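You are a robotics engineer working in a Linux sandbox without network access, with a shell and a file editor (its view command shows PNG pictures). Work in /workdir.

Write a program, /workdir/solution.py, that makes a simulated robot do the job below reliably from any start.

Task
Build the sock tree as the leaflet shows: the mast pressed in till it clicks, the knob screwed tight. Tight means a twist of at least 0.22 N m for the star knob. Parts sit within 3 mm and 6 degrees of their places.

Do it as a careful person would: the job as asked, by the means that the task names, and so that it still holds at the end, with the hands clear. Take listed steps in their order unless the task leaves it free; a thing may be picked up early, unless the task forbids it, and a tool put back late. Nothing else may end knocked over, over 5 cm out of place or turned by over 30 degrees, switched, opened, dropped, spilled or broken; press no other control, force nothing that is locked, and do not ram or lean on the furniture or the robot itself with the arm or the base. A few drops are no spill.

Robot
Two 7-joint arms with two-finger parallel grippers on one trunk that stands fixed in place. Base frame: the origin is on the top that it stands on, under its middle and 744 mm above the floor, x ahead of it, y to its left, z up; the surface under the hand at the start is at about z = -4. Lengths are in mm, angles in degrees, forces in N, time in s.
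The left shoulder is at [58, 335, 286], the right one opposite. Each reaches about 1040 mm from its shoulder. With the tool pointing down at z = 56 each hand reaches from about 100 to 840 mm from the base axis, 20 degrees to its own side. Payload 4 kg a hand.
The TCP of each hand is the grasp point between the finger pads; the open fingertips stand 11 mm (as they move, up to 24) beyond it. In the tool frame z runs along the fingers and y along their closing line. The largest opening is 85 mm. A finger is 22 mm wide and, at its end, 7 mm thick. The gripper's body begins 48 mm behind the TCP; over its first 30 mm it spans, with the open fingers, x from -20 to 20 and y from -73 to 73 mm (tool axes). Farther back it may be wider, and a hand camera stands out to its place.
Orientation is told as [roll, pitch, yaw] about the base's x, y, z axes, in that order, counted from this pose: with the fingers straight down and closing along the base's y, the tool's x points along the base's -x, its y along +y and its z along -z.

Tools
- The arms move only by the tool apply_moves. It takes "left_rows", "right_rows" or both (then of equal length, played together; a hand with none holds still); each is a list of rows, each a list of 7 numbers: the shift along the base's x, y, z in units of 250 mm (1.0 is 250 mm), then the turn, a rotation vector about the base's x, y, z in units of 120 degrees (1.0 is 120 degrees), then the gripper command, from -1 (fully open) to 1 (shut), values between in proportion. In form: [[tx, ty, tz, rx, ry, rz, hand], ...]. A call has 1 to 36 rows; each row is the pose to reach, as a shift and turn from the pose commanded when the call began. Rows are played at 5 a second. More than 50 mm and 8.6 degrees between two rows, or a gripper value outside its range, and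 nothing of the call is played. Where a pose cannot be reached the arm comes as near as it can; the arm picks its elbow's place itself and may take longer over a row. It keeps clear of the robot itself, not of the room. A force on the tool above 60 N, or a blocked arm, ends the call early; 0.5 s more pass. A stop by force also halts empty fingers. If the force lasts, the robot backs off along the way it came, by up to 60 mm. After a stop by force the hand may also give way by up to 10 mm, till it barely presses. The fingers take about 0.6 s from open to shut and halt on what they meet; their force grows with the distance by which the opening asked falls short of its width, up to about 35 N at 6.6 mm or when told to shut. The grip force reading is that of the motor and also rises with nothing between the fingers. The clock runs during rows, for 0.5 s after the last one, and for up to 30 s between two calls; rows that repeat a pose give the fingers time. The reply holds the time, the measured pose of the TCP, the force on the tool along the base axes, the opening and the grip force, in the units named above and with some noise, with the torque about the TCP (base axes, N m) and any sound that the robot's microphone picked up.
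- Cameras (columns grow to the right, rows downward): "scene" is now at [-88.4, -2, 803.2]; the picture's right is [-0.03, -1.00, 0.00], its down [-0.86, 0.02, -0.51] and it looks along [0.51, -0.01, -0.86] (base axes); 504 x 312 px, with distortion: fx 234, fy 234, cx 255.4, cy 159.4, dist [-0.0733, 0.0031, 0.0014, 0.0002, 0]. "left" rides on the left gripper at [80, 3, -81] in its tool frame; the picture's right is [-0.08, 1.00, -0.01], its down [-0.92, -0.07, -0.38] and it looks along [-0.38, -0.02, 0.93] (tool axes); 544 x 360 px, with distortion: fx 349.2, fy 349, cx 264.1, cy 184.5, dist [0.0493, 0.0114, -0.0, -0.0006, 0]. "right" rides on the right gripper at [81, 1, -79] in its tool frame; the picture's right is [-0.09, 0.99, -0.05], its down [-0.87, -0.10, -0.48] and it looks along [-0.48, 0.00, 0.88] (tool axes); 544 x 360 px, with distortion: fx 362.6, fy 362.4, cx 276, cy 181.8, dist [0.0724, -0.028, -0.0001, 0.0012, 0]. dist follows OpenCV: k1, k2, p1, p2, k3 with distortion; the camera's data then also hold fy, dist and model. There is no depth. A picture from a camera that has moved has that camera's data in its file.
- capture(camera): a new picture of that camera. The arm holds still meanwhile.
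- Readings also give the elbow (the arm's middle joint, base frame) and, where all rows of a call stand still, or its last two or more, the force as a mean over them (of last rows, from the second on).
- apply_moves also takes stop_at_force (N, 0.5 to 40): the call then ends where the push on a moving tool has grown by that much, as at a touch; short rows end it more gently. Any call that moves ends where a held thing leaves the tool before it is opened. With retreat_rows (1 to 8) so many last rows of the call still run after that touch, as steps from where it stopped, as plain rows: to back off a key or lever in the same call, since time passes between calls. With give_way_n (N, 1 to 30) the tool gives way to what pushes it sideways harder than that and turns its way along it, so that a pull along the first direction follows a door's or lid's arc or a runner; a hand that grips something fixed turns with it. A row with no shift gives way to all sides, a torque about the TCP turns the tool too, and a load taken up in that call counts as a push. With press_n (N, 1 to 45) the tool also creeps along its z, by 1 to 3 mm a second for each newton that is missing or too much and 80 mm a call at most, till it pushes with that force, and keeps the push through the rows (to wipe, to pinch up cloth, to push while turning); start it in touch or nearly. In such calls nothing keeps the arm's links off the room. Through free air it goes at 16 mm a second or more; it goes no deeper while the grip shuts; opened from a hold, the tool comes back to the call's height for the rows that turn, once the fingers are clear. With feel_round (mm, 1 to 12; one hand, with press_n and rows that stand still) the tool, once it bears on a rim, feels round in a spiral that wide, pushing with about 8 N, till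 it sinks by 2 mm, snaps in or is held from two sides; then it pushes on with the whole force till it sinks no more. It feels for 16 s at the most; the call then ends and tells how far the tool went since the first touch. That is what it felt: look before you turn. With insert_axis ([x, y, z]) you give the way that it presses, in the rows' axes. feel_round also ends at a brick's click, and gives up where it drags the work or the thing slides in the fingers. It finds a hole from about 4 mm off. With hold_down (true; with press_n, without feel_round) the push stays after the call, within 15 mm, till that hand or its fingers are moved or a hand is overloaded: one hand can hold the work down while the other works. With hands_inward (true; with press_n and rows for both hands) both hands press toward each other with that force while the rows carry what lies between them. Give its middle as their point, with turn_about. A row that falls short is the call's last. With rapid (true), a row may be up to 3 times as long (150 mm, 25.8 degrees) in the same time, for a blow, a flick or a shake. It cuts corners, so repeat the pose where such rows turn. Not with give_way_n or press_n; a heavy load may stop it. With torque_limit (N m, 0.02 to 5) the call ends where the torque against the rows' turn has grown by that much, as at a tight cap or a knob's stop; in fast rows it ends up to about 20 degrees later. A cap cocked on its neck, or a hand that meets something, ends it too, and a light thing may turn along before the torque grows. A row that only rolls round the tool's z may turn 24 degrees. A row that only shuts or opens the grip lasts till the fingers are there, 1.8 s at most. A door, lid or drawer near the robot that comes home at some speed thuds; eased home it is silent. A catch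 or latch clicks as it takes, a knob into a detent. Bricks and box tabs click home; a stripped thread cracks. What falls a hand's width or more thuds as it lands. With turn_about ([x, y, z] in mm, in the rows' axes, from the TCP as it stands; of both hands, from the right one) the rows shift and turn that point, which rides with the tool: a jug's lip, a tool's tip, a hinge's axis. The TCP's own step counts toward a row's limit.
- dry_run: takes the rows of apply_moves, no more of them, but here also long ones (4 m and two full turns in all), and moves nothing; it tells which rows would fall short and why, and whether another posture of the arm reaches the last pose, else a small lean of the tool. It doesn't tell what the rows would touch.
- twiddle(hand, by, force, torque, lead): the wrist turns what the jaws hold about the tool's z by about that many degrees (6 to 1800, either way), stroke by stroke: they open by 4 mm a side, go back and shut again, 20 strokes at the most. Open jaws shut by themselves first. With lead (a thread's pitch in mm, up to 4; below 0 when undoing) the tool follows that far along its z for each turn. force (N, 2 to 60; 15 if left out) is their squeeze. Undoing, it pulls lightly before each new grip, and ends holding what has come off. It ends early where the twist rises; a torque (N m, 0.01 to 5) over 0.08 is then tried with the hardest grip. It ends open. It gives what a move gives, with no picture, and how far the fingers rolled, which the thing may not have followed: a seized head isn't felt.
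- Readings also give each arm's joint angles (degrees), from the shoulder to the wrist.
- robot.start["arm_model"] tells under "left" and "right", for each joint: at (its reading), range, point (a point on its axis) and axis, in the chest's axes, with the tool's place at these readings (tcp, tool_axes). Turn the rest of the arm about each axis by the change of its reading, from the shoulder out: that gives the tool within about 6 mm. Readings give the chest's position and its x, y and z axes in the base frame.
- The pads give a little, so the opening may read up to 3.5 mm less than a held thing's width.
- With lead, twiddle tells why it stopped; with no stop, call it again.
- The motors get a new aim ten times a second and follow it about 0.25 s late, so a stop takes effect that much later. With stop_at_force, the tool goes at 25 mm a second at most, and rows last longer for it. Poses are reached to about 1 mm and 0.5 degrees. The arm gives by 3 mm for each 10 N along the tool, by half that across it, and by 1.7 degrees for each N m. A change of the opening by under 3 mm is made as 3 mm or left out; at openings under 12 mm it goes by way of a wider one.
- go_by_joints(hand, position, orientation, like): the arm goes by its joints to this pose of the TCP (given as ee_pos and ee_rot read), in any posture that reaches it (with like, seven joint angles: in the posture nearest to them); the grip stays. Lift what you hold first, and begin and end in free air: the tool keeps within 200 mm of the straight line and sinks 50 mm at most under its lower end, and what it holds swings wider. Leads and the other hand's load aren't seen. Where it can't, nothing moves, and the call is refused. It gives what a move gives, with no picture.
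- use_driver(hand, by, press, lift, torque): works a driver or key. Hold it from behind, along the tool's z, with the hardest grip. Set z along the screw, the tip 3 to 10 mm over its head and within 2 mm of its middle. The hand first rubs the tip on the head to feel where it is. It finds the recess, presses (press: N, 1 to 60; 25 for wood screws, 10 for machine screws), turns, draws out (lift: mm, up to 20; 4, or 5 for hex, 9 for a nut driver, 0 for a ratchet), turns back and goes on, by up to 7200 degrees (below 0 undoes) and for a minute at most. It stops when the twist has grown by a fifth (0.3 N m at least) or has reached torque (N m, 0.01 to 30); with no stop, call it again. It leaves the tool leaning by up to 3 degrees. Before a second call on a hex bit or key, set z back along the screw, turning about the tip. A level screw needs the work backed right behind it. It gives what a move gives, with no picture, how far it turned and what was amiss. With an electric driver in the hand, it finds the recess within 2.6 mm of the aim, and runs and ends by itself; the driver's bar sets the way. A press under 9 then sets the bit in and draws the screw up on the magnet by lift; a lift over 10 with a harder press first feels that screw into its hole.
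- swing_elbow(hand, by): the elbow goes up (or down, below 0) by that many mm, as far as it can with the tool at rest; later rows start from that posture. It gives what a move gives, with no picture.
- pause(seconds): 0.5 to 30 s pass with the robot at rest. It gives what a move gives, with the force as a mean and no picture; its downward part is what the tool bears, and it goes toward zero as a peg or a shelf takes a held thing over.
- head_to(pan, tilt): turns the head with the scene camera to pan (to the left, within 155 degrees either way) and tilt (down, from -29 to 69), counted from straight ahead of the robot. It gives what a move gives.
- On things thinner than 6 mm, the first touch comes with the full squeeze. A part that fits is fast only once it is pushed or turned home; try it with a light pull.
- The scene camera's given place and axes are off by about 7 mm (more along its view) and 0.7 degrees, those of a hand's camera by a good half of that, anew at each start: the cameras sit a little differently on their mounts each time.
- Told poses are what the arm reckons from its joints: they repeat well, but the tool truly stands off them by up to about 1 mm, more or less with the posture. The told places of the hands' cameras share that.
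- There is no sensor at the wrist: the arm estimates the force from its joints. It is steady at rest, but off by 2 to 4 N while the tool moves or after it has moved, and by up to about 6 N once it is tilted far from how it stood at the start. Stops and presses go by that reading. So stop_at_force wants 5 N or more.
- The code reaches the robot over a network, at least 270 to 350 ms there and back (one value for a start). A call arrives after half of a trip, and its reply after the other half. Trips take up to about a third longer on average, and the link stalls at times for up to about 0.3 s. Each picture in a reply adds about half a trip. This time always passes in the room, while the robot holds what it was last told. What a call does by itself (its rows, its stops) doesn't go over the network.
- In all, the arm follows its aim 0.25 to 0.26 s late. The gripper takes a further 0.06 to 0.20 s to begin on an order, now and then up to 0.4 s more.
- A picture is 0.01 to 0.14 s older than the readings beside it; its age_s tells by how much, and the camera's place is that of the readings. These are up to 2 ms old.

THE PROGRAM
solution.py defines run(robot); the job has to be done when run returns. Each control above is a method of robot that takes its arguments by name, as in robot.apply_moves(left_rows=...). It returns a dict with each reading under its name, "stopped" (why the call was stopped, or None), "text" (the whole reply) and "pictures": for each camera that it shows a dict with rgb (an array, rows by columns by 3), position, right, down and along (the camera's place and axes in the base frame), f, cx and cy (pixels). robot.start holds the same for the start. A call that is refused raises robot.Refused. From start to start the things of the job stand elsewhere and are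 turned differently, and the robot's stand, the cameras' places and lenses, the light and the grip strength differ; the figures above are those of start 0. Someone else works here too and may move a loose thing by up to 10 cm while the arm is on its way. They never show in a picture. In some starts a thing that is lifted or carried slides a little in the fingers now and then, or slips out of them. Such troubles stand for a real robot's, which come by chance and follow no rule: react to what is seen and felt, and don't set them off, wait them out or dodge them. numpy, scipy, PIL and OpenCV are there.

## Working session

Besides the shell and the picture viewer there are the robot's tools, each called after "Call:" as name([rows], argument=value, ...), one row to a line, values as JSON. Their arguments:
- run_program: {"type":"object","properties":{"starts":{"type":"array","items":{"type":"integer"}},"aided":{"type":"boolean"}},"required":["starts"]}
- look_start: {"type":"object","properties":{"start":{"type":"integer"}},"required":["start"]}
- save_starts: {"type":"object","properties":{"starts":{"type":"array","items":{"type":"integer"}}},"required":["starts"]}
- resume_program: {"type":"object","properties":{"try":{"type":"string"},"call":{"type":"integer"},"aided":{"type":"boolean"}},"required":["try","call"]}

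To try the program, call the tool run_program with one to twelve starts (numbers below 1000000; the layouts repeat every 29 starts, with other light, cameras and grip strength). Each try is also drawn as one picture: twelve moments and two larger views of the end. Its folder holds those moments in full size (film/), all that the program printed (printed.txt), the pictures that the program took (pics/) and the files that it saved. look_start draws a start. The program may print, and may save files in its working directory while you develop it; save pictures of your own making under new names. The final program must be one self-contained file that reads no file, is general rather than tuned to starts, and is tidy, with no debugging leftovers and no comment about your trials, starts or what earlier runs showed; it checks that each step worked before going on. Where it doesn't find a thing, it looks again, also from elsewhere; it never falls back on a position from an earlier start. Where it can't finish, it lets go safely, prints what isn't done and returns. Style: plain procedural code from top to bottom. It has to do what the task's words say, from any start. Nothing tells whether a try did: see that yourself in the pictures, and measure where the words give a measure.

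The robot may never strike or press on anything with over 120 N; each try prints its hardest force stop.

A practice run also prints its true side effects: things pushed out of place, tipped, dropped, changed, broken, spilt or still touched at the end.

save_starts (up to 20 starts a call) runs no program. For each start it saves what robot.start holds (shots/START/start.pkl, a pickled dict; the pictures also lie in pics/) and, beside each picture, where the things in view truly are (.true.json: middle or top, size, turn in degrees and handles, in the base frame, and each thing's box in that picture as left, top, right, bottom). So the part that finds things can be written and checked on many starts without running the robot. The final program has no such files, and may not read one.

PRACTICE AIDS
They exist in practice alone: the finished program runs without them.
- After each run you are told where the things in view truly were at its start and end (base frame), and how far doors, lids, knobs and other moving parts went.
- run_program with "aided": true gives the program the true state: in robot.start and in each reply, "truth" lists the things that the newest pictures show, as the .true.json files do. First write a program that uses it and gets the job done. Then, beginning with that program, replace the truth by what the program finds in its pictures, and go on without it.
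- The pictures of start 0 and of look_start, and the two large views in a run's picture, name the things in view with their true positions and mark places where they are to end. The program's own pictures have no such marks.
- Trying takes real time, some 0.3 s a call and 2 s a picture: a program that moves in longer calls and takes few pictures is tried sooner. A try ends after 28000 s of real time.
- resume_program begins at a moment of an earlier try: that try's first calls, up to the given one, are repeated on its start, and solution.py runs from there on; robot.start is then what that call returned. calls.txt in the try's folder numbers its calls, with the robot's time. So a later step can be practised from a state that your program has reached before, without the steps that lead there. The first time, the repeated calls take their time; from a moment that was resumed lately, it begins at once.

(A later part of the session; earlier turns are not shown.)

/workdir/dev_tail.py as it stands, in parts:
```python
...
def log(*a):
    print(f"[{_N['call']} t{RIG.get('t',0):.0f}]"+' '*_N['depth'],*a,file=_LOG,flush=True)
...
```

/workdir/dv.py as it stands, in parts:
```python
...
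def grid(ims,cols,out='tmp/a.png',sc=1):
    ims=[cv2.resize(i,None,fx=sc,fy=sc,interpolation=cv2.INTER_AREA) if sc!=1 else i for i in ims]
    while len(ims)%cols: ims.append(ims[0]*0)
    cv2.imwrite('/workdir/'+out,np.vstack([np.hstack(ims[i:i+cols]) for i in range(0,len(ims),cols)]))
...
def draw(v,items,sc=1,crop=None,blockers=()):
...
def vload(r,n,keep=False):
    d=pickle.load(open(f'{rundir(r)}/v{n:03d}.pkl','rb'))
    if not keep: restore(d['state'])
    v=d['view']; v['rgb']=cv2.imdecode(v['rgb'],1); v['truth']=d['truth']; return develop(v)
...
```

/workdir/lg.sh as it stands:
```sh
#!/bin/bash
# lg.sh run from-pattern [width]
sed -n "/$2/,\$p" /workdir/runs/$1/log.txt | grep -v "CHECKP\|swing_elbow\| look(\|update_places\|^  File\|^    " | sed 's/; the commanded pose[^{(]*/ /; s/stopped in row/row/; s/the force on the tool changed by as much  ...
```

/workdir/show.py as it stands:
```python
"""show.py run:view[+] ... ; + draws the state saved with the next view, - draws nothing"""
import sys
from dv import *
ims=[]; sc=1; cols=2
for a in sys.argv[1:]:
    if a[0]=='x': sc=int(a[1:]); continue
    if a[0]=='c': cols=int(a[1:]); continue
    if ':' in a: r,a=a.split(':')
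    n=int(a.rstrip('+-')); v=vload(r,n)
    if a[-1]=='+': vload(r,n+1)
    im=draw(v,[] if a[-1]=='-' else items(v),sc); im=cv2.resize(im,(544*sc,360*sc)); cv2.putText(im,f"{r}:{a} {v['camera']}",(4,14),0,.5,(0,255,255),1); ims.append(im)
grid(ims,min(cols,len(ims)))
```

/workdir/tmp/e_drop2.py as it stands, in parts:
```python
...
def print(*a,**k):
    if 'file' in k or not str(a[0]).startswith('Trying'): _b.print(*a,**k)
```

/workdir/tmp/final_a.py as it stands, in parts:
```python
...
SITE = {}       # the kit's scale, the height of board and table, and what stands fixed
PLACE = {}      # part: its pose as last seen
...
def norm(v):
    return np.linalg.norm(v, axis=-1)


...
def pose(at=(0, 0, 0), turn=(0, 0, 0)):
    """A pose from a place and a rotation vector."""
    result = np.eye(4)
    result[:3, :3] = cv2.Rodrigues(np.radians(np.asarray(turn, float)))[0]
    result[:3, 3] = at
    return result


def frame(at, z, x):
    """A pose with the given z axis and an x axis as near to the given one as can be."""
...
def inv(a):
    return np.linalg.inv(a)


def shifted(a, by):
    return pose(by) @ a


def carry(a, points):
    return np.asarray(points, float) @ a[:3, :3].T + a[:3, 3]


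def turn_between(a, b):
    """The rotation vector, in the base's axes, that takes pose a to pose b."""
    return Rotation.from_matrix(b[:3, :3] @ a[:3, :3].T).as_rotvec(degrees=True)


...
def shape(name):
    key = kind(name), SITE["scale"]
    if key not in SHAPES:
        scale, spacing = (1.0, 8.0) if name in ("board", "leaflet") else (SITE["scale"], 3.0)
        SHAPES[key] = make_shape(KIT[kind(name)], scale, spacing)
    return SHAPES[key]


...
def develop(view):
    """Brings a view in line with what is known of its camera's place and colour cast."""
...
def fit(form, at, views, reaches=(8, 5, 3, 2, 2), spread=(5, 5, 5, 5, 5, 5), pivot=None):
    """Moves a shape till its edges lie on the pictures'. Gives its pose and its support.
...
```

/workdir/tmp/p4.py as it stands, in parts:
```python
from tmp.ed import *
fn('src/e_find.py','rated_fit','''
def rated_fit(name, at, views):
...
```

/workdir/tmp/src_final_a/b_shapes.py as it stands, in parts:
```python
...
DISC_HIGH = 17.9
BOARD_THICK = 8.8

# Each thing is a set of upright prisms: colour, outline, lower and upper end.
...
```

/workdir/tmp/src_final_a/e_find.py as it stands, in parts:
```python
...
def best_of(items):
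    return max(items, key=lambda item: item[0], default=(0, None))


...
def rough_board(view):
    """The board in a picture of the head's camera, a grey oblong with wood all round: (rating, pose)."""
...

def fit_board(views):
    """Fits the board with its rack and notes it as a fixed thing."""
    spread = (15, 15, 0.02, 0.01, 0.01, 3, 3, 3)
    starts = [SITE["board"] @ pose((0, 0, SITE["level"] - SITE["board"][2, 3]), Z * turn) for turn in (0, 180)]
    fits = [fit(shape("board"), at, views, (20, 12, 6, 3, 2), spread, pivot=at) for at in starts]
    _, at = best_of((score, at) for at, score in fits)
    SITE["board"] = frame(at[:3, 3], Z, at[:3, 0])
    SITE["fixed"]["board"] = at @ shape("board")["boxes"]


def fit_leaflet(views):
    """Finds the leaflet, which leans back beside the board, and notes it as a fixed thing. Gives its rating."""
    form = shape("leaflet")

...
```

```bash
cd /workdir && grep "detect(arm\|TROUBLE\|search(\|grasp(.*arm\|build(" runs/030_start101/log.txt | cut -c1-520 | head -36; echo; grep "detect(arm\|TROUBLE\|search(\|options\|TRAVEL" runs/030_start104/log.txt | cut -c1-300 | head -30
```

```text
[38 t89]   detect(arm, list8, []) -> [[0.49, <[ 584.4 -339.5   11.9] z[ 63 -78  -1] x[78 63 -2]>], [0.48, <[613.6 -86.2  28.9] z[13 16 98] x[ 73  65 -20]>], [0.45, <[671.8  83.3   0.5] z[ -1   1 100] x[-95  31  -1]>], [0.45, <[ 659.  -222.7   14.2] z[72 69 -4] x[-69  72   2]>]] 10s
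[38 t89]  search(mast)
[38 t89]  search(hub)
[38 t89]  search(arm)
[38 t89]  search(disc)
[38 t89]  search(knob)
[38 t89] build(mast)
[80 t215] build(hub)
[87 t232]  TROUBLE the hub has been moved
[87 t232] build(hub)
[118 t295] build(arm)
[123 t308]    detect(arm, [view49, view50], [<[ 584.4 -339.5   11.9] z[ 63 -78  -1] x[78 63 -2]>, <[613.6 -86.2  28.9] z[13 16 98] x[ 73  65 -20]>, <[671.8  83.3   0.5] z[ -1   1 100] x[-95  31  -1]>, <[ 659.  -222.7   14.2] z[72 69 -4] x[-69  72   2]>]) -> [[0.60, <[672.3  83.5  -0.8] z[ -1  -4 100] x[-95  30   0]>]] 
[127 t324]  grasp(left, arm 3, {..}, <[648.2  90.1  25.2] z[   1    4 -100] x[ 95 -30   0]>)
[152 t372] build(arm)
[157 t387]    detect(arm, [view63, view64], [<[ 584.4 -339.5   11.9] z[ 63 -78  -1] x[78 63 -2]>, <[613.6 -86.2  28.9] z[13 16 98] x[ 73  65 -20]>, <[ 659.  -222.7   14.2] z[72 69 -4] x[-69  72   2]>]) -> [[0.66, <[613.8 -85.8  28.3] z[17 11 98] x[ 73  65 -21]>], [0.43, <[ 658.7 -222.5   14. ] z[72 69 -4] x[-69  72   0]>]] 3s
[160 t400]  grasp(left, arm 2, {..}, <[632.8 -69.7  40.8] z[   2    6 -100] x[-75 -66  -5]>)
[184 t445] build(arm)
[189 t456]    detect(arm, [view77, view78], [<[ 584.4 -339.5   11.9] z[ 63 -78  -1] x[78 63 -2]>, <[ 658.7 -222.5   14. ] z[72 69 -4] x[-69  72   0]>]) -> [[0.55, <[ 658.7 -223.1   13.1] z[72 69  3] x[-69  72   0]>], [0.40, <[ 582.2 -343.1    9.7] z[ 62 -79  -3] x[79 62 -3]>]] 
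[192 t466]  grasp(right, arm 4, {..}, <[ 592.8 -146.9   35. ] z[   2    2 -100] x[-69  72   0]>)
[202 t488]   grasp(left, arm 4, {..}, <[ 630.2 -191.9  159. ] z[ -5 -71 -70] x[ 98 -17  10]>)
[228 t537] build(arm)
[233 t549]    detect(arm, [view93, view94], [<[ 584.4 -339.5   11.9] z[ 63 -78  -1] x[78 63 -2]>]) -> [[0.54, <[ 583.1 -339.    14.3] z[ 63 -77  -6] x[77 63  0]>]] 
[236 t558]  grasp(right, arm 1, {..}, <[ 665.5 -281.    34. ] z[  -4    4 -100] x[77 63  0]>)
[238 t564]  TROUBLE the arm did not come between the fingers
[238 t564] build(arm)
[242 t569]    detect(arm, [view96, view97], [<[ 583.1 -339.    14.3] z[ 63 -77  -6] x[77 63  0]>]) -> [[0.55, <[ 583.1 -339.3   13.7] z[ 63 -77  -5] x[77 63  0]>]] 
[244 t581]  grasp(right, arm 1, {..}, <[ 665.4 -281.1   33.5] z[  -3    4 -100] x[-77 -63   0]>)
[246 t587]  TROUBLE the arm did not come between the fingers
[246 t587] build(arm)
[250 t593]    detect(arm, [view99, view100], [<[ 583.1 -339.3   13.7] z[ 63 -77  -5] x[77 63  0]>]) -> [[0.56, <[ 583.4 -339.6   13.5] z[ 63 -77  -7] x[77 63  1]>]] 
[252 t602]  grasp(right, arm 1, {..}, <[ 676.2 -273.3   33.7] z[  -4    5 -100] x[77 63  1]>)
[254 t607]  TROUBLE the arm did not come between the fingers
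[254 t607] build(arm)
[258 t613]    detect(arm, [view102, view103], [<[ 583.4 -339.6   13.5] z[ 63 -77  -7] x[77 63  1]>]) -> [[0.55, <[ 583.1 -339.3   14.3] z[ 63 -77  -5] x[77 63  0]>]] 
[260 t625]  grasp(right, arm 1, {..}, <[ 665.5 -281.2   33.9] z[  -4    4 -100] x[-77 -63   0]>)
[262 t631]  TROUBLE the arm did not come between the fingers

[39 t89]   detect(arm, list8, []) -> [[0.53, <[ 704.3 -200.4   22.5] z[  1   1 100] x[-100   -8    1]>], [0.51, <[ 644.3 -144.    24.1] z[  0   0 100] x[-94  34   0]>], [0.40, <[ 744.5 -259.3    7.7] z[-22  98   2] x[-98 -22   1]>], [0.31, <[ 769.7 -101.8   -0.9] z[98 20 -2] x[-20  98   0]>]] 14s
[39 t89]  search(mast)
[39 t89]  search(hub)
[39 t89]  search(arm)
[39 t89]  search(disc)
[39 t89]  search(knob)
[43 t124]  options 217 [('2.68', 'right', '[ 0.   0.  67.6]', '0'), ('3.10', 'right', '[ 0.   0.  67.6]', '0'), ('3.42', 'right', '[ 0.   0.  67.6]', '0')]
[87 t219]  options 39 [('0.55', 'left', '[ 0.   0.  14.9]', '0'), ('0.61', 'left', '[ 0.   0.  14.9]', '0'), ('0.61', 'left', '[ 0.   0.  14.9]', '0')]
[120 t286]    detect(arm, [view46, view47], [<[ 704.3 -200.4   22.5] z[  1   1 100] x[-100   -8    1]>, <[ 644.3 -144.    24.1] z[  0   0 100] x[-94  34   0]>, <[ 744.5 -259.3    7.7] z[-22  98   2] x[-98 -22   1]>, <[ 769.7 -101.8   -0.9] z[98 20 -2] x[-20  98   0]>]) -> [[0.65, <[ 644.2 -144.6   2
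[120 t286]  options 898 [('0.86', 'right', '[23.8  0.   5.8]', '0.00'), ('0.93', 'right', '[23.8  0.   5.8]', '0.00'), ('1.00', 'right', '[23.8  0.   5.8]', '0.00')]
[153 t357]    detect(arm, [view60, view61], [<[ 704.3 -201.    22.5] z[  1   2 100] x[-100   -8    1]>, <[ 744.5 -259.3    7.7] z[-22  98   2] x[-98 -22   1]>, <[ 769.7 -101.8   -0.9] z[98 20 -2] x[-20  98   0]>]) -> [[0.38, <[ 769.2 -102.3    0.4] z[98 20 -4] x[-20  98   0]>]] 
[153 t357]  options 0 []
[157 t365]    detect(arm, [view62, view63], [<[ 704.3 -201.    22.5] z[  1   2 100] x[-100   -8    1]>, <[ 744.5 -259.3    7.7] z[-22  98   2] x[-98 -22   1]>, <[ 769.2 -102.3    0.4] z[98 20 -4] x[-20  98   0]>]) -> [[0.63, <[ 704.4 -201.    22.7] z[  1   2 100] x[-100   -8    1]>], [0.37, <[ 744.3
[157 t365]  options 605 [('0.98', 'right', '[23.8  0.   5.8]', '0.00'), ('1.12', 'right', '[23.8  0.   5.8]', '0.00'), ('1.38', 'right', '[23.8  0.   5.8]', '0.00')]
[189 t436]    detect(arm, [view76, view77], [<[ 744.3 -259.8    8.5] z[-22  98  -1] x[-98 -22   0]>, <[ 769.2 -102.3    0.4] z[98 20 -4] x[-20  98   0]>]) -> [[0.38, <[ 769.6 -102.2   -0.9] z[98 20 -4] x[-20  98   1]>]] 
[189 t436]  options 0 []
[193 t445]    detect(arm, [view78, view79], [<[ 744.3 -259.8    8.5] z[-22  98  -1] x[-98 -22   0]>, <[ 769.6 -102.2   -0.9] z[98 20 -4] x[-20  98   1]>]) -> [[0.48, <[ 744.  -260.     8.2] z[-22  98   1] x[-98 -22   0]>]] 3s
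[193 t445]  options 103 [('5.01', 'right', '[109.3   0.    5.8]', '200.00'), ('5.01', 'right', '[102.7   0.    5.8]', '200.00'), ('5.01', 'right', '[96.4  0.   5.8]', '200.00')]
[237 t537]    detect(arm, [view94, view95], [<[ 769.6 -102.2   -0.9] z[98 20 -4] x[-20  98   1]>]) -> [[0.38, <[ 769.8 -101.7   -1.1] z[98 20 -1] x[-20  98   1]>]] 4s
[237 t537]  options 0 []
[237 t537]  TROUBLE no hand gets at the arm
[241 t550]    detect(arm, [view96, view97], [<[ 769.8 -101.7   -1.1] z[98 20 -1] x[-20  98   1]>]) -> [[0.38, <[ 769.9 -101.6   -1.5] z[98 20 -2] x[-20  98   1]>]] 4s
[241 t550]  options 0 []
[241 t550]  TROUBLE no hand gets at the arm
[245 t561]    detect(arm, [view98, view99], [<[ 769.9 -101.6   -1.5] z[98 20 -2] x[-20  98   1]>]) -> [[0.38, <[ 769.8 -101.7   -1. ] z[98 20 -1] x[-20  98   1]>]] 3s
[245 t561]  options 0 []
[245 t561]  TROUBLE no hand gets at the arm
[249 t571]    detect(arm, [view100, view101], [<[ 769.8 -101.7   -1. ] z[98 20 -1] x[-20  98   1]>]) -> [[0.38, <[ 769.8 -101.6   -1. ] z[98 20 -1] x[-20  98   1]>]] 3s
[249 t571]  options 0 []
[249 t571]  TROUBLE no hand gets at the arm
```

```bash
cd /workdir && ./lg.sh 030_start101 '^\[233' | head -12; ./py show.py 030_start101:93+ 95+ 030_start104:94+ 95+ 94- 95- c2
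```

```text
[233 t549]    detect(arm, [view93, view94], [<[ 584.4 -339.5   11.9] z[ 63 -78  -1] x[78 63 -2]>]) -> [[0.54, <[ 583.1 -339.    14.3] z[ 63 -77  -6] x[77 63  0]>]] 
[233 t549]  options 330 [('5.62', 'right', '[100.5   0.    6. ]', '200.00'), ('5.62', 'right', '[107.1   0.    6. ]', '200.00'), ('5.62', 'right', '[114.   0.   6.]', '200.00')]
[236 t558]  ends_borne(arm 1, <[ 583.4 -339.6   14.3] z[ 63 -77  -6] x[78 63  0]>, view95) -> True 
[236 t558]  unmoved(arm 1, view95) -> True 
[236 t558]  grasp(right, arm 1, {..}, <[ 665.5 -281.    34. ] z[  -4    4 -100] x[77 63  0]>)
[237 t558]   > apply_moves {'stop_at_force': 9} STOP: row 11 (right hand): touch ([666.5, -281.4, 50.0], 'F', [-0.5, 0.8, 0.3], 'M', [-0.09, 0.02, 0.11], 'w', 34.8)
[238 t564]  -> False
[238 t564]  TROUBLE the arm did not come between the fingers
[238 t564] build(arm)
[238 t564]  locate(arm 1)
[242 t569]    detect(arm, [view96, view97], [<[ 583.1 -339.    14.3] z[ 63 -77  -6] x[77 63  0]>]) -> [[0.55, <[ 583.1 -339.3   13.7] z[ 63 -77  -5] x[77 63  0]>]] 
[242 t569]  options 274 [('5.86', 'right', '[100.5   0.    6. ]', '200.00'), ('5.86', 'right', '[107.1   0.    6. ]', '200.00'), ('5.87', 'right', '[114.   0.   6.]', '200.00')]
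```

View /workdir/tmp/a.png

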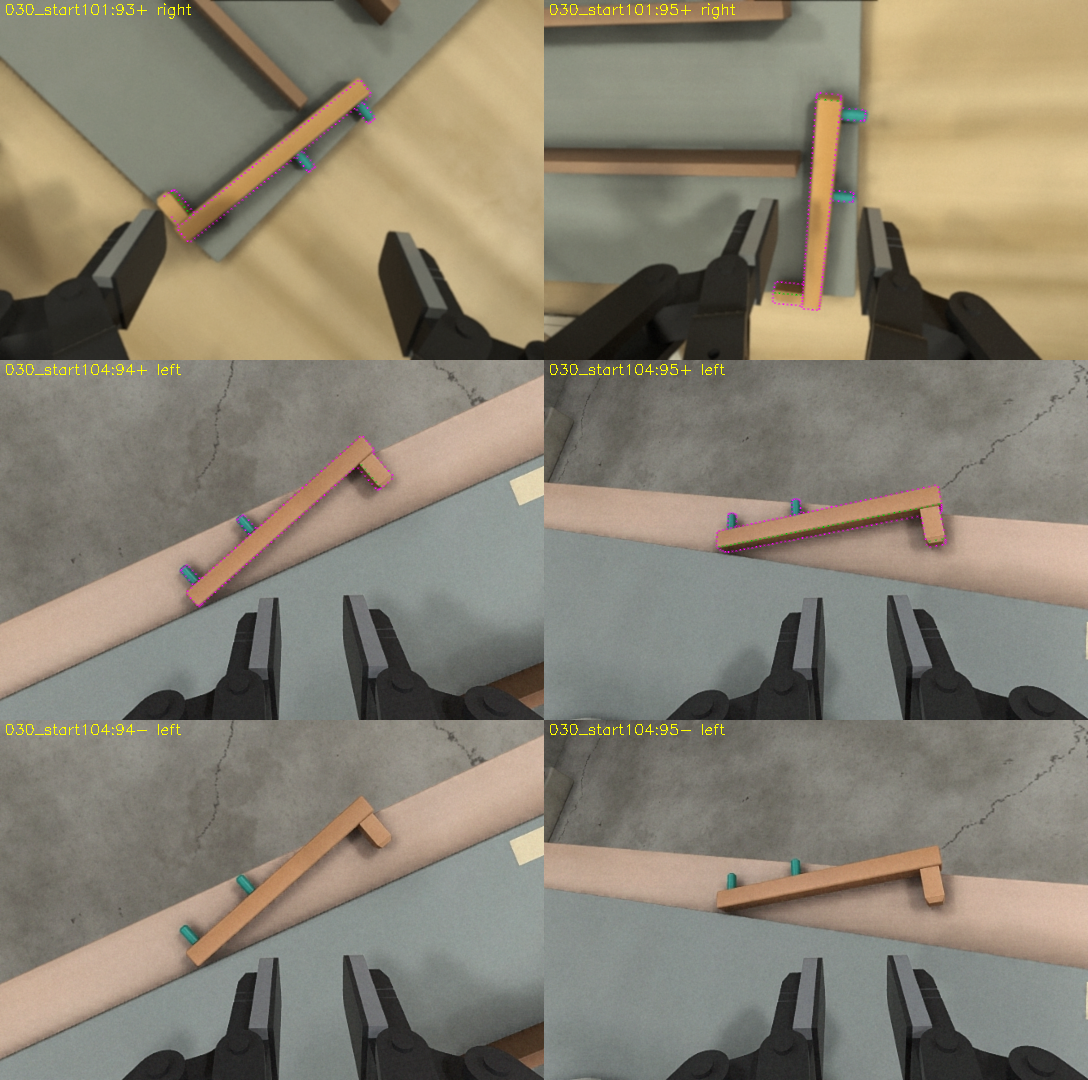

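```bash
cd /workdir && cat > tmp/t6.py <<'E'
from dv import *
ims=[]
for r,ns in (('030_start101',(93,95,8,4)),('030_start104',(95,3,8,4))):
    for n in ns:
        v=vload(r,n); vload(r,95); v=develop(v)
        at=SITE['fixed']['board'][0]@inv(shape('board')['boxes'][0])
        ims.append(draw(v,[(shape('board'),at)]))
    print(r,at[:3,3],norm(at[:3,:2].T)*100,np.degrees(np.arctan2(at[1,0],at[0,0])),SITE['level'])
grid(ims,2)
E
./py tmp/t6.py
```

```text
030_start101 [435.7   4.3   7.6] [99.5 96.5] -44.581259208385084 7.625225810432138
030_start104 [634.5  79.1   2.6] [97.2 99. ] 84.353348467898 2.6366834842290285
```

View /workdir/tmp/a.png

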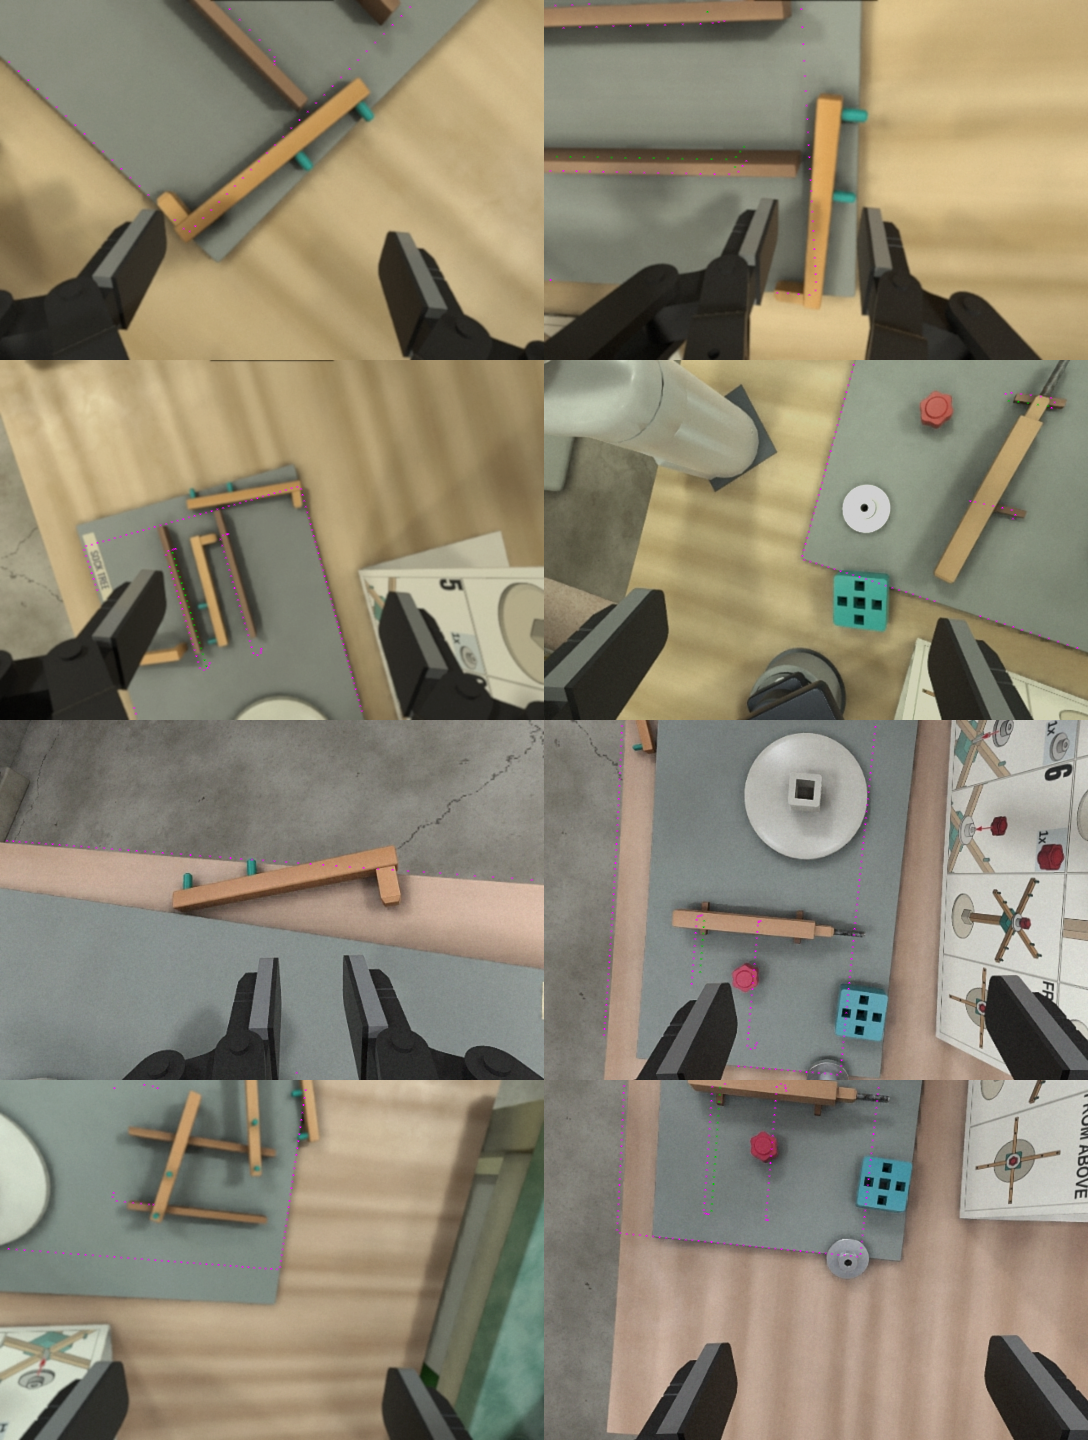

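```bash
cd /workdir && cat > tmp/t7.py <<'E'
from dv import *
import os,re
def surveys():
    seen={}
    for d in sorted(glob.glob('runs/0*_start*')):
        if os.path.exists(d+'/log.txt') and os.path.exists(d+'/v002.pkl') and os.path.exists(d+'/v020.pkl'): seen[d.split('start')[1]]=d
    return list(seen.values())
def getsurvey(d):
    V=[vload(d,n) for n in range(1,20)]; vload(d,20); V=[develop(v) for v in V]
    S=[v for v in V if v['camera']=='scene']; W=[v for v in V if v['camera']!='scene'][:8]
    T={}
    for v in V:
        for t in v['truth'] or []: T.setdefault(t['name'],t)
    return S,W,T
if __name__=='__main__':
  for d in surveys():
    S,W,T=getsurvey(d)
    if 'sock tree board' not in T: print(d,'no truth'); continue
    b=T['sock tree board']; at=SITE['fixed']['board'][0]@inv(shape('board')['boxes'][0]); B=pose(b['centre'],Z*b['yaw'])
    if carry(inv(B),T['sock tree foot']['centre'])[1]>0: B=B@pose(turn=Z*180)
    l=T['sock tree leaflet']; L=SITE['screens'][0]
    print(d[5:],len(S),b['size'],'sc %.2f'%SITE['scale'],'err',carry(inv(B),at[:3,3])[:2],'size',norm(at[:3,:2].T)*(710,306)-b['size'][:2],'turn %.1f'%turn_between(B,SITE['board'])[2],'foot',carry(inv(B),T['sock tree foot']['centre'])[:2],'leaf',carry(inv(B),L[:3,3])[:2]-carry(inv(B),l['centre'])[:2])
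E
./py tmp/t7.py
```

```text
018_start13 1 [711.0, 297.0, 30.0] sc 0.96 err [0.  0.9] size [-0.1 -0.5] turn -0.4 foot [ -0.5 -28. ] leaf [ 0.9 21.8]
018_start0 1 [706.0, 301.0, 30.0] sc 1.00 err [ 0.2 -0.1] size [-0.7 -0.6] turn -0.3 foot [  0.5 -28.3] leaf [ 2.2 22. ]
018_start7 1 [704.0, 305.0, 29.0] sc 1.06 err [ 0.2 -0.4] size [-1.1 -1.6] turn 0.2 foot [ -0.6 -29.1] leaf [ 0.9 21.2]
018_start8 1 [699.0, 308.0, 30.0] sc 1.03 err [ 0.2 -0.1] size [-1.6 -1.3] turn -0.0 foot [  0.4 -29.3] leaf [ 0.1 22.7]
018_start1 1 [724.0, 311.0, 29.0] sc 0.96 err [-0.8 -0.1] size [-1.8 -1.1] turn 0.5 foot [  0.  -29.2] leaf [-0.1 21.2]
018_start17 1 [692.0, 314.0, 30.0] sc 1.00 err [-0.8  0.2] size [-0.4 -0.8] turn 0.4 foot [  0.  -29.2] leaf [-1.4 21.1]
020_start20 1 [708.0, 318.0, 30.0] sc 1.02 err [ 0.4 -0.6] size [-2.6 -3.4] turn -0.1 foot [  0.2 -29.7] leaf [-1.1 21.8]
020_start2 1 [713.0, 298.0, 30.0] sc 0.93 err [ 1.  -0.3] size [-2.1 -1.7] turn 0.1 foot [ -0.1 -27.5] leaf [-0.1 21.2]
018_start11 1 [691.0, 314.0, 29.0] sc 0.93 err [ 0.5 -0.6] size [-0.7 -0.6] turn 0.4 foot [  0.9 -29.6] leaf [-1.7 21.2]
018_start22 1 [735.0, 299.0, 30.0] sc 0.96 err [-0.3 -0.7] size [-2.1 -1.7] turn -0.5 foot [ -0.2 -27.9] leaf [-2.4 21.7]
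019_start10 2 [698.0, 311.0, 30.0] sc 0.92 err [-1.4 -2.7] size [-5.2 -3.5] turn -0.2 foot [ -0.5 -29.1] leaf [ 1.5 20.5]
019_start12 1 [727.0, 309.0, 30.0] sc 0.98 err [ 0.3 -1.1] size [-2.4 -1.9] turn 0.0 foot [ -0.  -29.1] leaf [ 2.7 20.4]
019_start14 1 [736.0, 297.0, 29.0] sc 1.04 err [ 1.5 -0.3] size [-1.6 -1.7] turn 0.3 foot [  0.7 -27.6] leaf [ 0.7 21.3]
019_start15 1 [734.0, 313.0, 29.0] sc 0.94 err [-19.    0.8] size [-38.1  -1.6] turn -0.4 foot [ -0.  -29.2] leaf [-1.  21.4]
019_start16 1 [692.0, 304.0, 30.0] sc 1.02 err [ 0.1 -1.1] size [-1.7 -1.6] turn 0.2 foot [ -0.7 -28.8] leaf [-0.2 21.3]
019_start18 1 [699.0, 308.0, 29.0] sc 0.98 err [0.8 0.5] size [-1.4 -1.5] turn 0.5 foot [  1.  -29.1] leaf [-1.6 22.7]
019_start19 1 [706.0, 304.0, 31.0] sc 1.09 err [-0.3  0.2] size [-0.8 -1.3] turn 0.1 foot [ -0.4 -28.4] leaf [ 0.7 22.3]
019_start3 1 [686.0, 296.0, 29.0] sc 0.99 err [-0.4  1. ] size [-0.8 -1.4] turn 0.4 foot [ -0.3 -27.7] leaf [-1.8 21.3]
019_start4 1 [726.0, 319.0, 29.0] sc 1.08 err [-0.7 -0.3] size [-1.5 -1.5] turn -0.0 foot [ -0.3 -30.6] leaf [ 0.8 21.9]
019_start5 1 [724.0, 305.0, 30.0] sc 0.94 err [0.4 0.5] size [-1.8 -1.5] turn 0.4 foot [ -0.5 -28. ] leaf [ 0.1 21.2]
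019_start6 1 [700.0, 306.0, 29.0] sc 0.94 err [ 0.3 -0.5] size [-1.4 -0.5] turn -0.4 foot [ -0.9 -29.1] leaf [ 1.  21.7]
019_start9 1 [739.0, 302.0, 30.0] sc 0.98 err [ 0.2 -0. ] size [-0.8 -1.7] turn -0.2 foot [ -0.9 -28.1] leaf [ 2.9 22.5]
020_start21 1 [738.0, 299.0, 29.0] sc 0.98 err [-7.4  0.4] size [-16.7  -1. ] turn -0.2 foot [ -0.2 -27.3] leaf [ 0.5 22. ]
020_start23 1 [721.0, 298.0, 30.0] sc 1.02 err [0.1 0.2] size [-0.5 -0.6] turn -0.1 foot [  0.3 -27.7] leaf [-1.  21.4]
020_start24 1 [717.0, 296.0, 29.0] sc 1.05 err [-0.4  0.1] size [-3.9 -2.4] turn 0.1 foot [ -0.3 -27.8] leaf [ 0.7 22.1]
021_start25 5 [710.0, 308.0, 30.0] sc 1.02 err [ 2.4 -0.8] size [-11.2  -6. ] turn -0.1 foot [  0.2 -29. ] leaf [ 5.2 24.6]
020_start26 1 [691.0, 296.0, 29.0] sc 1.01 err [0.3 0.6] size [-2.1 -1.4] turn 0.4 foot [ -0.7 -27.6] leaf [ 0.4 23. ]
020_start27 1 [698.0, 318.0, 31.0] sc 1.06 err [ 0.3 -0.4] size [-0.9 -1.4] turn -0.4 foot [  0.1 -30.2] leaf [ 3.6 21.7]
020_start28 1 [696.0, 306.0, 29.0] sc 0.95 err [ 0.2 -0.2] size [-0.9 -0.6] turn -0.0 foot [  0.5 -29.2] leaf [-0.7 21.2]
020_start36 1 [704.0, 305.0, 29.0] sc 1.05 err [0.3 0.1] size [-0.7 -1.4] turn 0.1 foot [ -0.6 -29.1] leaf [ 1.2 22.5]
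020_start37 1 [699.0, 308.0, 30.0] sc 1.04 err [0.  0.7] size [-0.6 -1. ] turn 0.1 foot [  0.4 -29.3] leaf [ 0.7 23.3]
020_start42 1 [711.0, 297.0, 30.0] sc 0.95 err [0.1 1.2] size [-2.2 -1.4] turn -0.3 foot [ -0.5 -28. ] leaf [ 1.4 22.3]
021_start29 1 [706.0, 301.0, 30.0] sc 0.99 err [ 0.8 -0.2] size [-1.9 -0.9] turn -0.3 foot [  0.5 -28.3] leaf [ 2.8 22.3]
021_start31 1 [713.0, 298.0, 30.0] sc 0.93 err [ 0.7 -0.5] size [-2.4 -1.7] turn 0.0 foot [ -0.1 -27.5] leaf [-0.4 20.9]
022_start33 1 [726.0, 319.0, 29.0] sc 1.08 err [-0.1  0.7] size [-1.6 -1.5] turn -0.0 foot [ -0.3 -30.6] leaf [ 0.3 22.6]
021_start38 5 [739.0, 302.0, 30.0] sc 0.97 err [-0.8 -2.5] size [-10.8  -5.6] turn 0.1 foot [ -0.9 -28.1] leaf [ 1.7 22.7]
022_start44 1 [734.0, 313.0, 29.0] sc 0.94 err [0.4 0.8] size [-0.6 -2.3] turn -0.5 foot [ -0.  -29.2] leaf [ 0.5 21.9]
021_start50 1 [738.0, 299.0, 29.0] sc 0.98 err [-1.3 -0.6] size [-2.6 -1.3] turn -0.2 foot [ -0.2 -27.3] leaf [-1.3 20.3]
022_start65 1 [704.0, 305.0, 29.0] sc 1.06 err [-0.2  0.6] size [-0.3 -1.6] turn 0.1 foot [ -0.6 -29.1] leaf [ 0.6 23. ]
022_start30 1 [724.0, 311.0, 29.0] sc 0.96 err [-0.1  0.4] size [-1.9 -1.5] turn 0.6 foot [  0.  -29.2] leaf [ 0.3 22.3]
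022_start32 5 [686.0, 296.0, 29.0] sc 1.02 err [-1.4 -4.5] size [-1.   1.8] turn 1.1 foot [ -0.3 -27.7] leaf [-2.8 15.1]
022_start34 1 [724.0, 305.0, 30.0] sc 0.95 err [-0.4  0.9] size [-0.6 -1. ] turn 0.4 foot [ -0.5 -28. ] leaf [-0.6 21.6]
026_start35 1 [700.0, 306.0, 29.0] sc 0.93 err [-0.3  0.5] size [-3.1 -1.4] turn -0.3 foot [ -0.9 -29.1] leaf [ 0.7 22.4]
026_start39 1 [698.0, 311.0, 30.0] sc 0.93 err [-0.5  0.7] size [-2.2 -2. ] turn 0.1 foot [ -0.5 -29.1] leaf [ 2.  22.8]
026_start40 1 [691.0, 314.0, 29.0] sc 0.93 err [0.9 0.1] size [-0.5 -0.9] turn 0.3 foot [  0.9 -29.6] leaf [-1.9 21.9]
026_start41 1 [727.0, 309.0, 30.0] sc 0.98 err [-0.6 -0.6] size [-2.1 -1.5] turn 0.1 foot [ -0.  -29.1] leaf [ 2.5 21. ]
026_start43 1 [736.0, 297.0, 29.0] sc 1.04 err [ 0.8 -0.1] size [-0.8 -1.6] turn 0.2 foot [  0.7 -27.6] leaf [-0.5 20.5]
026_start45 1 [692.0, 304.0, 30.0] sc 1.01 err [ 0.7 -0. ] size [-1.5 -1.8] turn 0.1 foot [ -0.7 -28.8] leaf [-0.  21.2]
026_start46 1 [692.0, 314.0, 30.0] sc 0.99 err [-1.1  0.5] size [-1.5 -1.4] turn 0.4 foot [  0.  -29.2] leaf [-2.7 21.5]
026_start47 1 [699.0, 308.0, 29.0] sc 0.98 err [-0.7  0.9] size [-1.6 -1.2] turn 0.5 foot [  0.  -28.1] leaf [-2.2 21.6]
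030_start100 1 [711.0, 297.0, 30.0] sc 0.96 err [-0.6  0.5] size [-1.  -1.1] turn -0.2 foot [ -0.5 -28. ] leaf [ 0.9 21. ]
030_start101 1 [736.0, 297.0, 29.0] sc 1.04 err [-13.8   0.7] size [-29.9  -1.8] turn 0.4 foot [  0.7 -27.6] leaf [ 0.5 22.4]
030_start102 1 [734.0, 313.0, 29.0] sc 0.94 err [0.2 0.9] size [-0.5 -1.8] turn -0.4 foot [ -0.  -29.2] leaf [ 0.3 22.1]
030_start103 1 [692.0, 304.0, 30.0] sc 1.02 err [ 0.  -0.7] size [-1.4 -1.5] turn 0.2 foot [  0.2 -29.4] leaf [-0.4 21.8]
030_start104 1 [692.0, 314.0, 30.0] sc 0.99 err [-1.  46.6] size [ -2.  -10.9] turn -179.6 foot [  0.  -29.2] leaf [-1.7 21.3]
030_start106 1 [706.0, 304.0, 31.0] sc 1.08 err [ 0.4 -0.2] size [-1.7 -1.8] turn 0.1 foot [ -0.4 -28.4] leaf [ 2.2 21.6]
030_start107 1 [708.0, 318.0, 30.0] sc 1.03 err [ 0.3 -0.2] size [-1.9 -2.5] turn -0.2 foot [  0.2 -29.7] leaf [-1.1 21.1]
```

```bash
cd /workdir && cat > tmp/p5.py <<'E'
from tmp.ed import *
fn('src/e_find.py','fit_board','''
def fit_board(views):
    """Fits the board with its rack, from where it was seen and from where the foot stands, and notes it as fixed."""
    seen, fits = SITE["board"] @ pose(Z * (SITE["level"] - SITE["board"][2, 3])), []
    for turn, length in itertools.product((0, 180), (0.975, 1, 1.03)):
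        turned = seen @ pose(turn=Z * turn)
        for at in (turned, shifted(turned, PLACE["foot"][:3, 3] - carry(turned, FOOT_SPOT))):
            fits.append(fit(shape("board"), at @ np.diag([length, 1, 1, 1]), views, (12, 6, 3, 2),
                            (15, 15, 0.02, 0.01, 0.01, 3, 3, 3), pivot=at))
    _, at = best_of((score, at) for at, score in fits)
    SITE["board"] = frame(at[:3, 3], Z, at[:3, 0])
    SITE["fixed"]["board"] = at @ shape("board")["boxes"]
''')
sub('src/b_shapes.py','BOARD_THICK = 8.8\n','BOARD_THICK, FOOT_SPOT = 8.8, (0, -28.7, 0)             # the board, and the place for the foot on it\n')
E
./py tmp/p5.py; cat > tmp/t8.py <<'E'
from dv import *
import dv
from tmp.t7 import surveys,getsurvey
from multiprocessing import Pool
def job(d):
    S,W,T=getsurvey(d); t0=time.process_time()
    R=[rough_board(s) for s in S]; r,SITE['board']=best_of(R); r0=SITE['board']
    b=T['sock tree board']; B=pose(b['centre'],Z*b['yaw'])
    if carry(inv(B),T['sock tree foot']['centre'])[1]>0: B=B@pose(turn=Z*180)
    sc=[]
    def f(*a,**k):
        r=fit(*a,**k); sc.append((r[1],norm(carry(inv(B),r[0][:3,3])[:2])<4 and r[0][:3,0]@B[:3,0]>0)); return r
    dv.fit=f; fit_board(W); dv.fit=fit
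    at=SITE['fixed']['board'][0]@inv(shape('board')['boxes'][0])
    return ' '.join(map(str,(d[5:],'rough %.2f'%r,carry(inv(B),r0[:3,3])[:2].round(),'%.1f'%((turn_between(B,r0)[2]+90)%180-90),'err',carry(inv(B),at[:3,3])[:2],'size',norm(at[:3,:2].T)*(710,306)-b['size'][:2],'turn %.1f'%turn_between(B,SITE['board'])[2],'good %d %.2f bad %.2f'%(sum(g for s,g in sc),max([s for s,g in sc if g]+[0]),max([s for s,g in sc if not g]+[0])),'%.1fs'%(time.process_time()-t0))))
with Pool(2) as p:
    for l in p.imap(job,surveys()): print(l)
E
timeout 570 ./py tmp/t8.py
```

```text
018_start13 rough 0.92 [-10.  23.] -1.0 err [0.  0.9] size [-0.1 -0.5] turn -0.4 good 3 0.48 bad 0.25 2.0s
018_start0 rough 0.96 [-7. -1.] -1.0 err [ 0.2 -0.1] size [-0.7 -0.6] turn -0.3 good 6 0.46 bad 0.35 1.9s
018_start7 rough 0.94 [-7.  2.] -1.0 err [ 0.2 -0.4] size [-1.1 -1.6] turn 0.2 good 6 0.57 bad 0.38 2.0s
018_start8 rough 0.93 [17. -9.] -1.0 err [ 0.2 -0.1] size [-1.6 -1.3] turn -0.0 good 3 0.47 bad 0.43 2.0s
018_start1 rough 0.93 [-8.  5.] 0.0 err [-0.8 -0.1] size [-1.8 -1.1] turn 0.5 good 5 0.53 bad 0.46 1.9s
018_start17 rough 0.97 [-18.   6.] 0.0 err [-0.8  0.3] size [-0.5 -0.8] turn 0.4 good 3 0.46 bad 0.40 2.1s
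020_start20 rough 0.98 [11. 26.] -1.0 err [ 0.4 -0.6] size [-2.7 -3.5] turn -0.1 good 3 0.45 bad 0.11 1.9s
020_start2 rough 0.92 [14. 14.] 1.0 err [ 1.  -0.3] size [-2.1 -1.7] turn 0.1 good 4 0.50 bad 0.45 1.9s
018_start11 rough 0.98 [-18.  15.] 0.0 err [ 0.5 -0.6] size [-0.7 -0.6] turn 0.4 good 2 0.52 bad 0.45 2.0s
018_start22 rough 0.98 [ -3. -16.] -1.0 err [-0.3 -0.7] size [-2.1 -1.7] turn -0.5 good 6 0.49 bad 0.36 1.9s
019_start10 rough 0.93 [-11.   4.] -1.0 err [-1.2 -2.9] size [-5.6 -4. ] turn -0.2 good 3 0.33 bad 0.31 2.3s
019_start12 rough 0.96 [  2. -21.] 0.0 err [ 0.3 -1.1] size [-2.4 -1.9] turn 0.0 good 3 0.50 bad 0.26 2.1s
019_start14 rough 0.91 [-1. -7.] -1.0 err [ 1.5 -0.3] size [-1.6 -1.7] turn 0.3 good 5 0.54 bad 0.42 1.9s
019_start15 rough 0.87 [-25.  15.] 0.0 err [-0.   0.6] size [-0.1 -1.6] turn -0.4 good 3 0.49 bad 0.43 2.2s
019_start16 rough 0.95 [ 3. 14.] 1.0 err [ 0.1 -1.1] size [-1.7 -1.6] turn 0.2 good 6 0.49 bad 0.35 1.9s
019_start18 rough 0.96 [-28. -12.] 0.0 err [0.8 0.5] size [-1.4 -1.5] turn 0.5 good 3 0.52 bad 0.42 2.0s
019_start19 rough 0.90 [ 1. -9.] 0.0 err [-0.3  0.2] size [-0.8 -1.3] turn 0.1 good 6 0.50 bad 0.38 2.0s
019_start3 rough 0.89 [12. -9.] 0.0 err [-0.4  1. ] size [-0.8 -1.4] turn 0.4 good 4 0.53 bad 0.45 2.0s
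019_start4 rough 0.91 [-12.   4.] -1.0 err [-0.7 -0.3] size [-1.5 -1.5] turn -0.0 good 3 0.48 bad 0.42 2.0s
019_start5 rough 0.97 [-7.  6.] -1.0 err [0.4 0.5] size [-1.7 -1.5] turn 0.4 good 5 0.53 bad 0.45 2.1s
019_start6 rough 0.98 [9. 6.] 1.0 err [ 0.3 -0.5] size [-1.4 -0.5] turn -0.4 good 5 0.52 bad 0.44 2.1s
019_start9 rough 0.92 [-2. -3.] 0.0 err [ 0.2 -0. ] size [-0.8 -1.7] turn -0.2 good 5 0.48 bad 0.42 2.1s
020_start21 rough 0.84 [-21.  18.] 0.0 err [0.2 0.4] size [-1.6 -1. ] turn -0.2 good 3 0.50 bad 0.23 2.2s
020_start23 rough 0.95 [18.  6.] 0.0 err [0.1 0.2] size [-0.5 -0.6] turn -0.1 good 3 0.51 bad 0.46 2.2s
020_start24 rough 0.92 [20. 10.] 1.0 err [-0.4  0.1] size [-3.9 -2.4] turn 0.1 good 3 0.46 bad 0.41 2.4s
021_start25 rough 0.82 [-2. 19.] 0.0 err [ 2.4 -0.9] size [-11.2  -6. ] turn -0.1 good 3 0.26 bad 0.17 3.5s
020_start26 rough 0.98 [-6. -0.] 1.0 err [0.3 0.6] size [-2.1 -1.4] turn 0.4 good 6 0.49 bad 0.36 1.9s
020_start27 rough 0.94 [-11.  -2.] 0.0 err [ 0.3 -0.4] size [-0.9 -1.4] turn -0.4 good 5 0.49 bad 0.42 2.0s
020_start28 rough 0.96 [ -2. -15.] -1.0 err [ 0.2 -0.2] size [-0.9 -0.6] turn -0.0 good 5 0.53 bad 0.45 2.0s
020_start36 rough 0.92 [-2. -9.] -1.0 err [0.3 0.1] size [-0.7 -1.4] turn 0.1 good 6 0.53 bad 0.35 2.2s
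020_start37 rough 0.89 [8. 2.] -1.0 err [0.  0.7] size [-0.6 -1. ] turn 0.1 good 5 0.45 bad 0.39 2.0s
020_start42 rough 0.91 [20.  1.] -1.0 err [0.1 1.2] size [-2.2 -1.4] turn -0.3 good 3 0.50 bad 0.45 2.2s
021_start29 rough 0.98 [  9. -14.] -1.0 err [ 0.8 -0.2] size [-1.9 -0.9] turn -0.3 good 5 0.48 bad 0.40 2.0s
021_start31 rough 0.94 [23.  8.] 1.0 err [ 0.7 -0.5] size [-2.4 -1.7] turn 0.0 good 3 0.50 bad 0.45 1.9s
022_start33 rough 0.91 [-8.  9.] -1.0 err [-0.1  0.7] size [-1.6 -1.5] turn -0.0 good 4 0.51 bad 0.45 1.9s
021_start38 rough 0.80 [20. 14.] 0.0 err [-0.8 -2.5] size [-10.8  -5.6] turn 0.1 good 2 0.32 bad 0.28 3.1s
022_start44 rough 0.95 [ -7. -10.] 0.0 err [0.4 0.8] size [-0.5 -2.3] turn -0.5 good 4 0.49 bad 0.43 2.2s
021_start50 rough 0.90 [-10.  11.] 0.0 err [-1.3 -0.6] size [-2.6 -1.3] turn -0.2 good 4 0.48 bad 0.40 2.0s
022_start65 rough 0.96 [-17.  -7.] 1.0 err [-0.2  0.6] size [-0.3 -1.6] turn 0.1 good 4 0.52 bad 0.45 2.0s
022_start30 rough 0.88 [3. 4.] 0.0 err [-0.1  0.4] size [-1.9 -1.5] turn 0.6 good 5 0.50 bad 0.46 1.9s
022_start32 rough 0.77 [ 15. -22.] 0.0 err [-1.5 -4.5] size [-1.   1.8] turn 1.1 good 0 0.00 bad 0.32 3.3s
022_start34 rough 0.94 [14. 10.] 1.0 err [-0.4  0.9] size [-0.6 -1. ] turn 0.4 good 4 0.50 bad 0.45 2.0s
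026_start35 rough 0.93 [22.  4.] -1.0 err [-0.3  0.5] size [-3.1 -1.4] turn -0.3 good 3 0.49 bad 0.44 2.3s
026_start39 rough 0.89 [-1.  8.] 1.0 err [-0.5  0.7] size [-2.2 -2. ] turn 0.1 good 6 0.47 bad 0.35 2.2s
026_start40 rough 0.95 [-11.  -3.] 0.0 err [0.9 0.1] size [-0.5 -0.9] turn 0.3 good 5 0.50 bad 0.42 2.2s
026_start41 rough 0.94 [-15.  24.] 0.0 err [-0.6 -0.6] size [-2.1 -1.5] turn 0.1 good 3 0.48 bad 0.10 2.3s
026_start43 rough 0.89 [  7. -12.] -1.0 err [ 0.8 -0.1] size [-0.8 -1.6] turn 0.2 good 4 0.55 bad 0.47 2.2s
026_start45 rough 0.97 [12. 10.] 1.0 err [ 0.7 -0. ] size [-1.5 -1.8] turn 0.1 good 4 0.50 bad 0.42 2.1s
026_start46 rough 0.97 [ 1. 17.] 0.0 err [-1.1  0.5] size [-1.5 -1.4] turn 0.4 good 2 0.49 bad 0.38 2.0s
026_start47 rough 0.96 [ 3. 15.] 0.0 err [-0.7  0.9] size [-1.6 -1.2] turn 0.5 good 5 0.46 bad 0.38 2.1s
030_start100 rough 0.96 [ 10. -21.] -1.0 err [-0.6  0.5] size [-1.  -1.1] turn -0.2 good 3 0.51 bad 0.13 1.9s
030_start101 rough 0.84 [-24.  -2.] -1.0 err [0.5 0.8] size [-1.2 -1.8] turn 0.4 good 3 0.50 bad 0.42 1.9s
030_start102 rough 0.96 [  3. -13.] 0.0 err [0.2 0.9] size [-0.5 -1.8] turn -0.4 good 6 0.51 bad 0.25 1.9s
030_start103 rough 0.97 [-3.  7.] 1.0 err [ 0.  -0.7] size [-1.4 -1.5] turn 0.2 good 4 0.52 bad 0.45 1.9s
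030_start104 rough 0.95 [-0. 33.] 0.0 err [-0.6  0.5] size [-2.1 -1.6] turn 0.4 good 3 0.46 bad 0.11 2.0s
030_start106 rough 0.88 [ 3. -8.] 0.0 err [ 0.4 -0.2] size [-1.7 -1.8] turn 0.1 good 6 0.51 bad 0.38 2.0s
030_start107 rough 0.99 [-2.  6.] -1.0 err [ 0.3 -0.2] size [-1.9 -2.5] turn -0.2 good 6 0.51 bad 0.39 1.9s
```

```bash
cd /workdir && for s in 103 102 107; do echo $s; ls runs/029_start$s/pics | grep png | tail -42 | tr '\n' ' ' | sed 's/.png//g; s/_left/L/g; s/_right/R/g'; echo; grep -n twiddle runs/029_start$s/calls.txt | head -3; done; cat runs/029_start103/pics/000_left.json; cat tile.py
```

```text
103
322L 323R 326L 327R 330L 332L 337R 342R 346L 347R 348L 351R 352L 357R 358L 361L 362R 365R 367R 370R 376R 379L 380R 381L 385R 388L 389R 390L 399R 401R 404R 409R 412L 413R 414L 417R 418L 423R 424L 428L 429R 433R 
389:389 992.1 s twiddle
390:390 1057.4 s twiddle
391:391 1106.8 s twiddle
102
384L 385R 390L 391R 394L 395R 398L 400L 404R 415R 417R 422L 428L 432R 433L 434R 437L 438R 442L 443R 447L 450R 451L 452R 461L 464L 467L 473L 476L 478L 481L 486L 489R 490L 491R 494L 495R 499L 500R 505L 506R 510L 
463:463 1123.0 s twiddle
464:464 1182.7 s twiddle
465:465 1227.6 s twiddle
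107
317R 318L 322R 323L 327R 328L 331L 332R 335R 337R 341R 346R 349L 350R 351L 354R 355L 360R 361L 364L 365R 368R 370R 374R 380R 383L 384R 385L 388R 389L 393R 394L 399L 400R 404L 419L 427L 436L 444L 453L 461L 470L 
361:361 892.5 s twiddle
362:362 953.1 s twiddle
363:363 1015.0 s twiddle
{"position": [405.6, 253.6, 341.3], "right": [-0.0949, 0.9955, -0.0083], "down": [0.8925, 0.0888, 0.4423], "along": [0.441, 0.0346, -0.8968], "f": 315.6, "cx": 280.7, "cy": 181.8, "fy": 315.4, "dist": [0.0628, -0.0208, 0.0007, -0.0002, 0], "model": "radial", "age_s": 0.047}import sys,cv2,numpy as np
# tile.py out cols scale files...
out,cols,sc=sys.argv[1],int(sys.argv[2]),float(sys.argv[3])
ims=[]
for f in sys.argv[4:]:
    im=cv2.imread(f); im=cv2.resize(im,(int(544*sc),int(360*sc)),interpolation=cv2.INTER_CUBIC if sc>1 else cv2.INTER_AREA)
    cv2.putText(im,f.split('/')[-1][:-4],(3,14),0,0.45,(0,255,255),1); ims.append(im)
while len(ims)%cols: ims.append(ims[0]*0)
cv2.imwrite(out,np.vstack([np.hstack(ims[i:i+cols]) for i in range(0,len(ims),cols)]))
```

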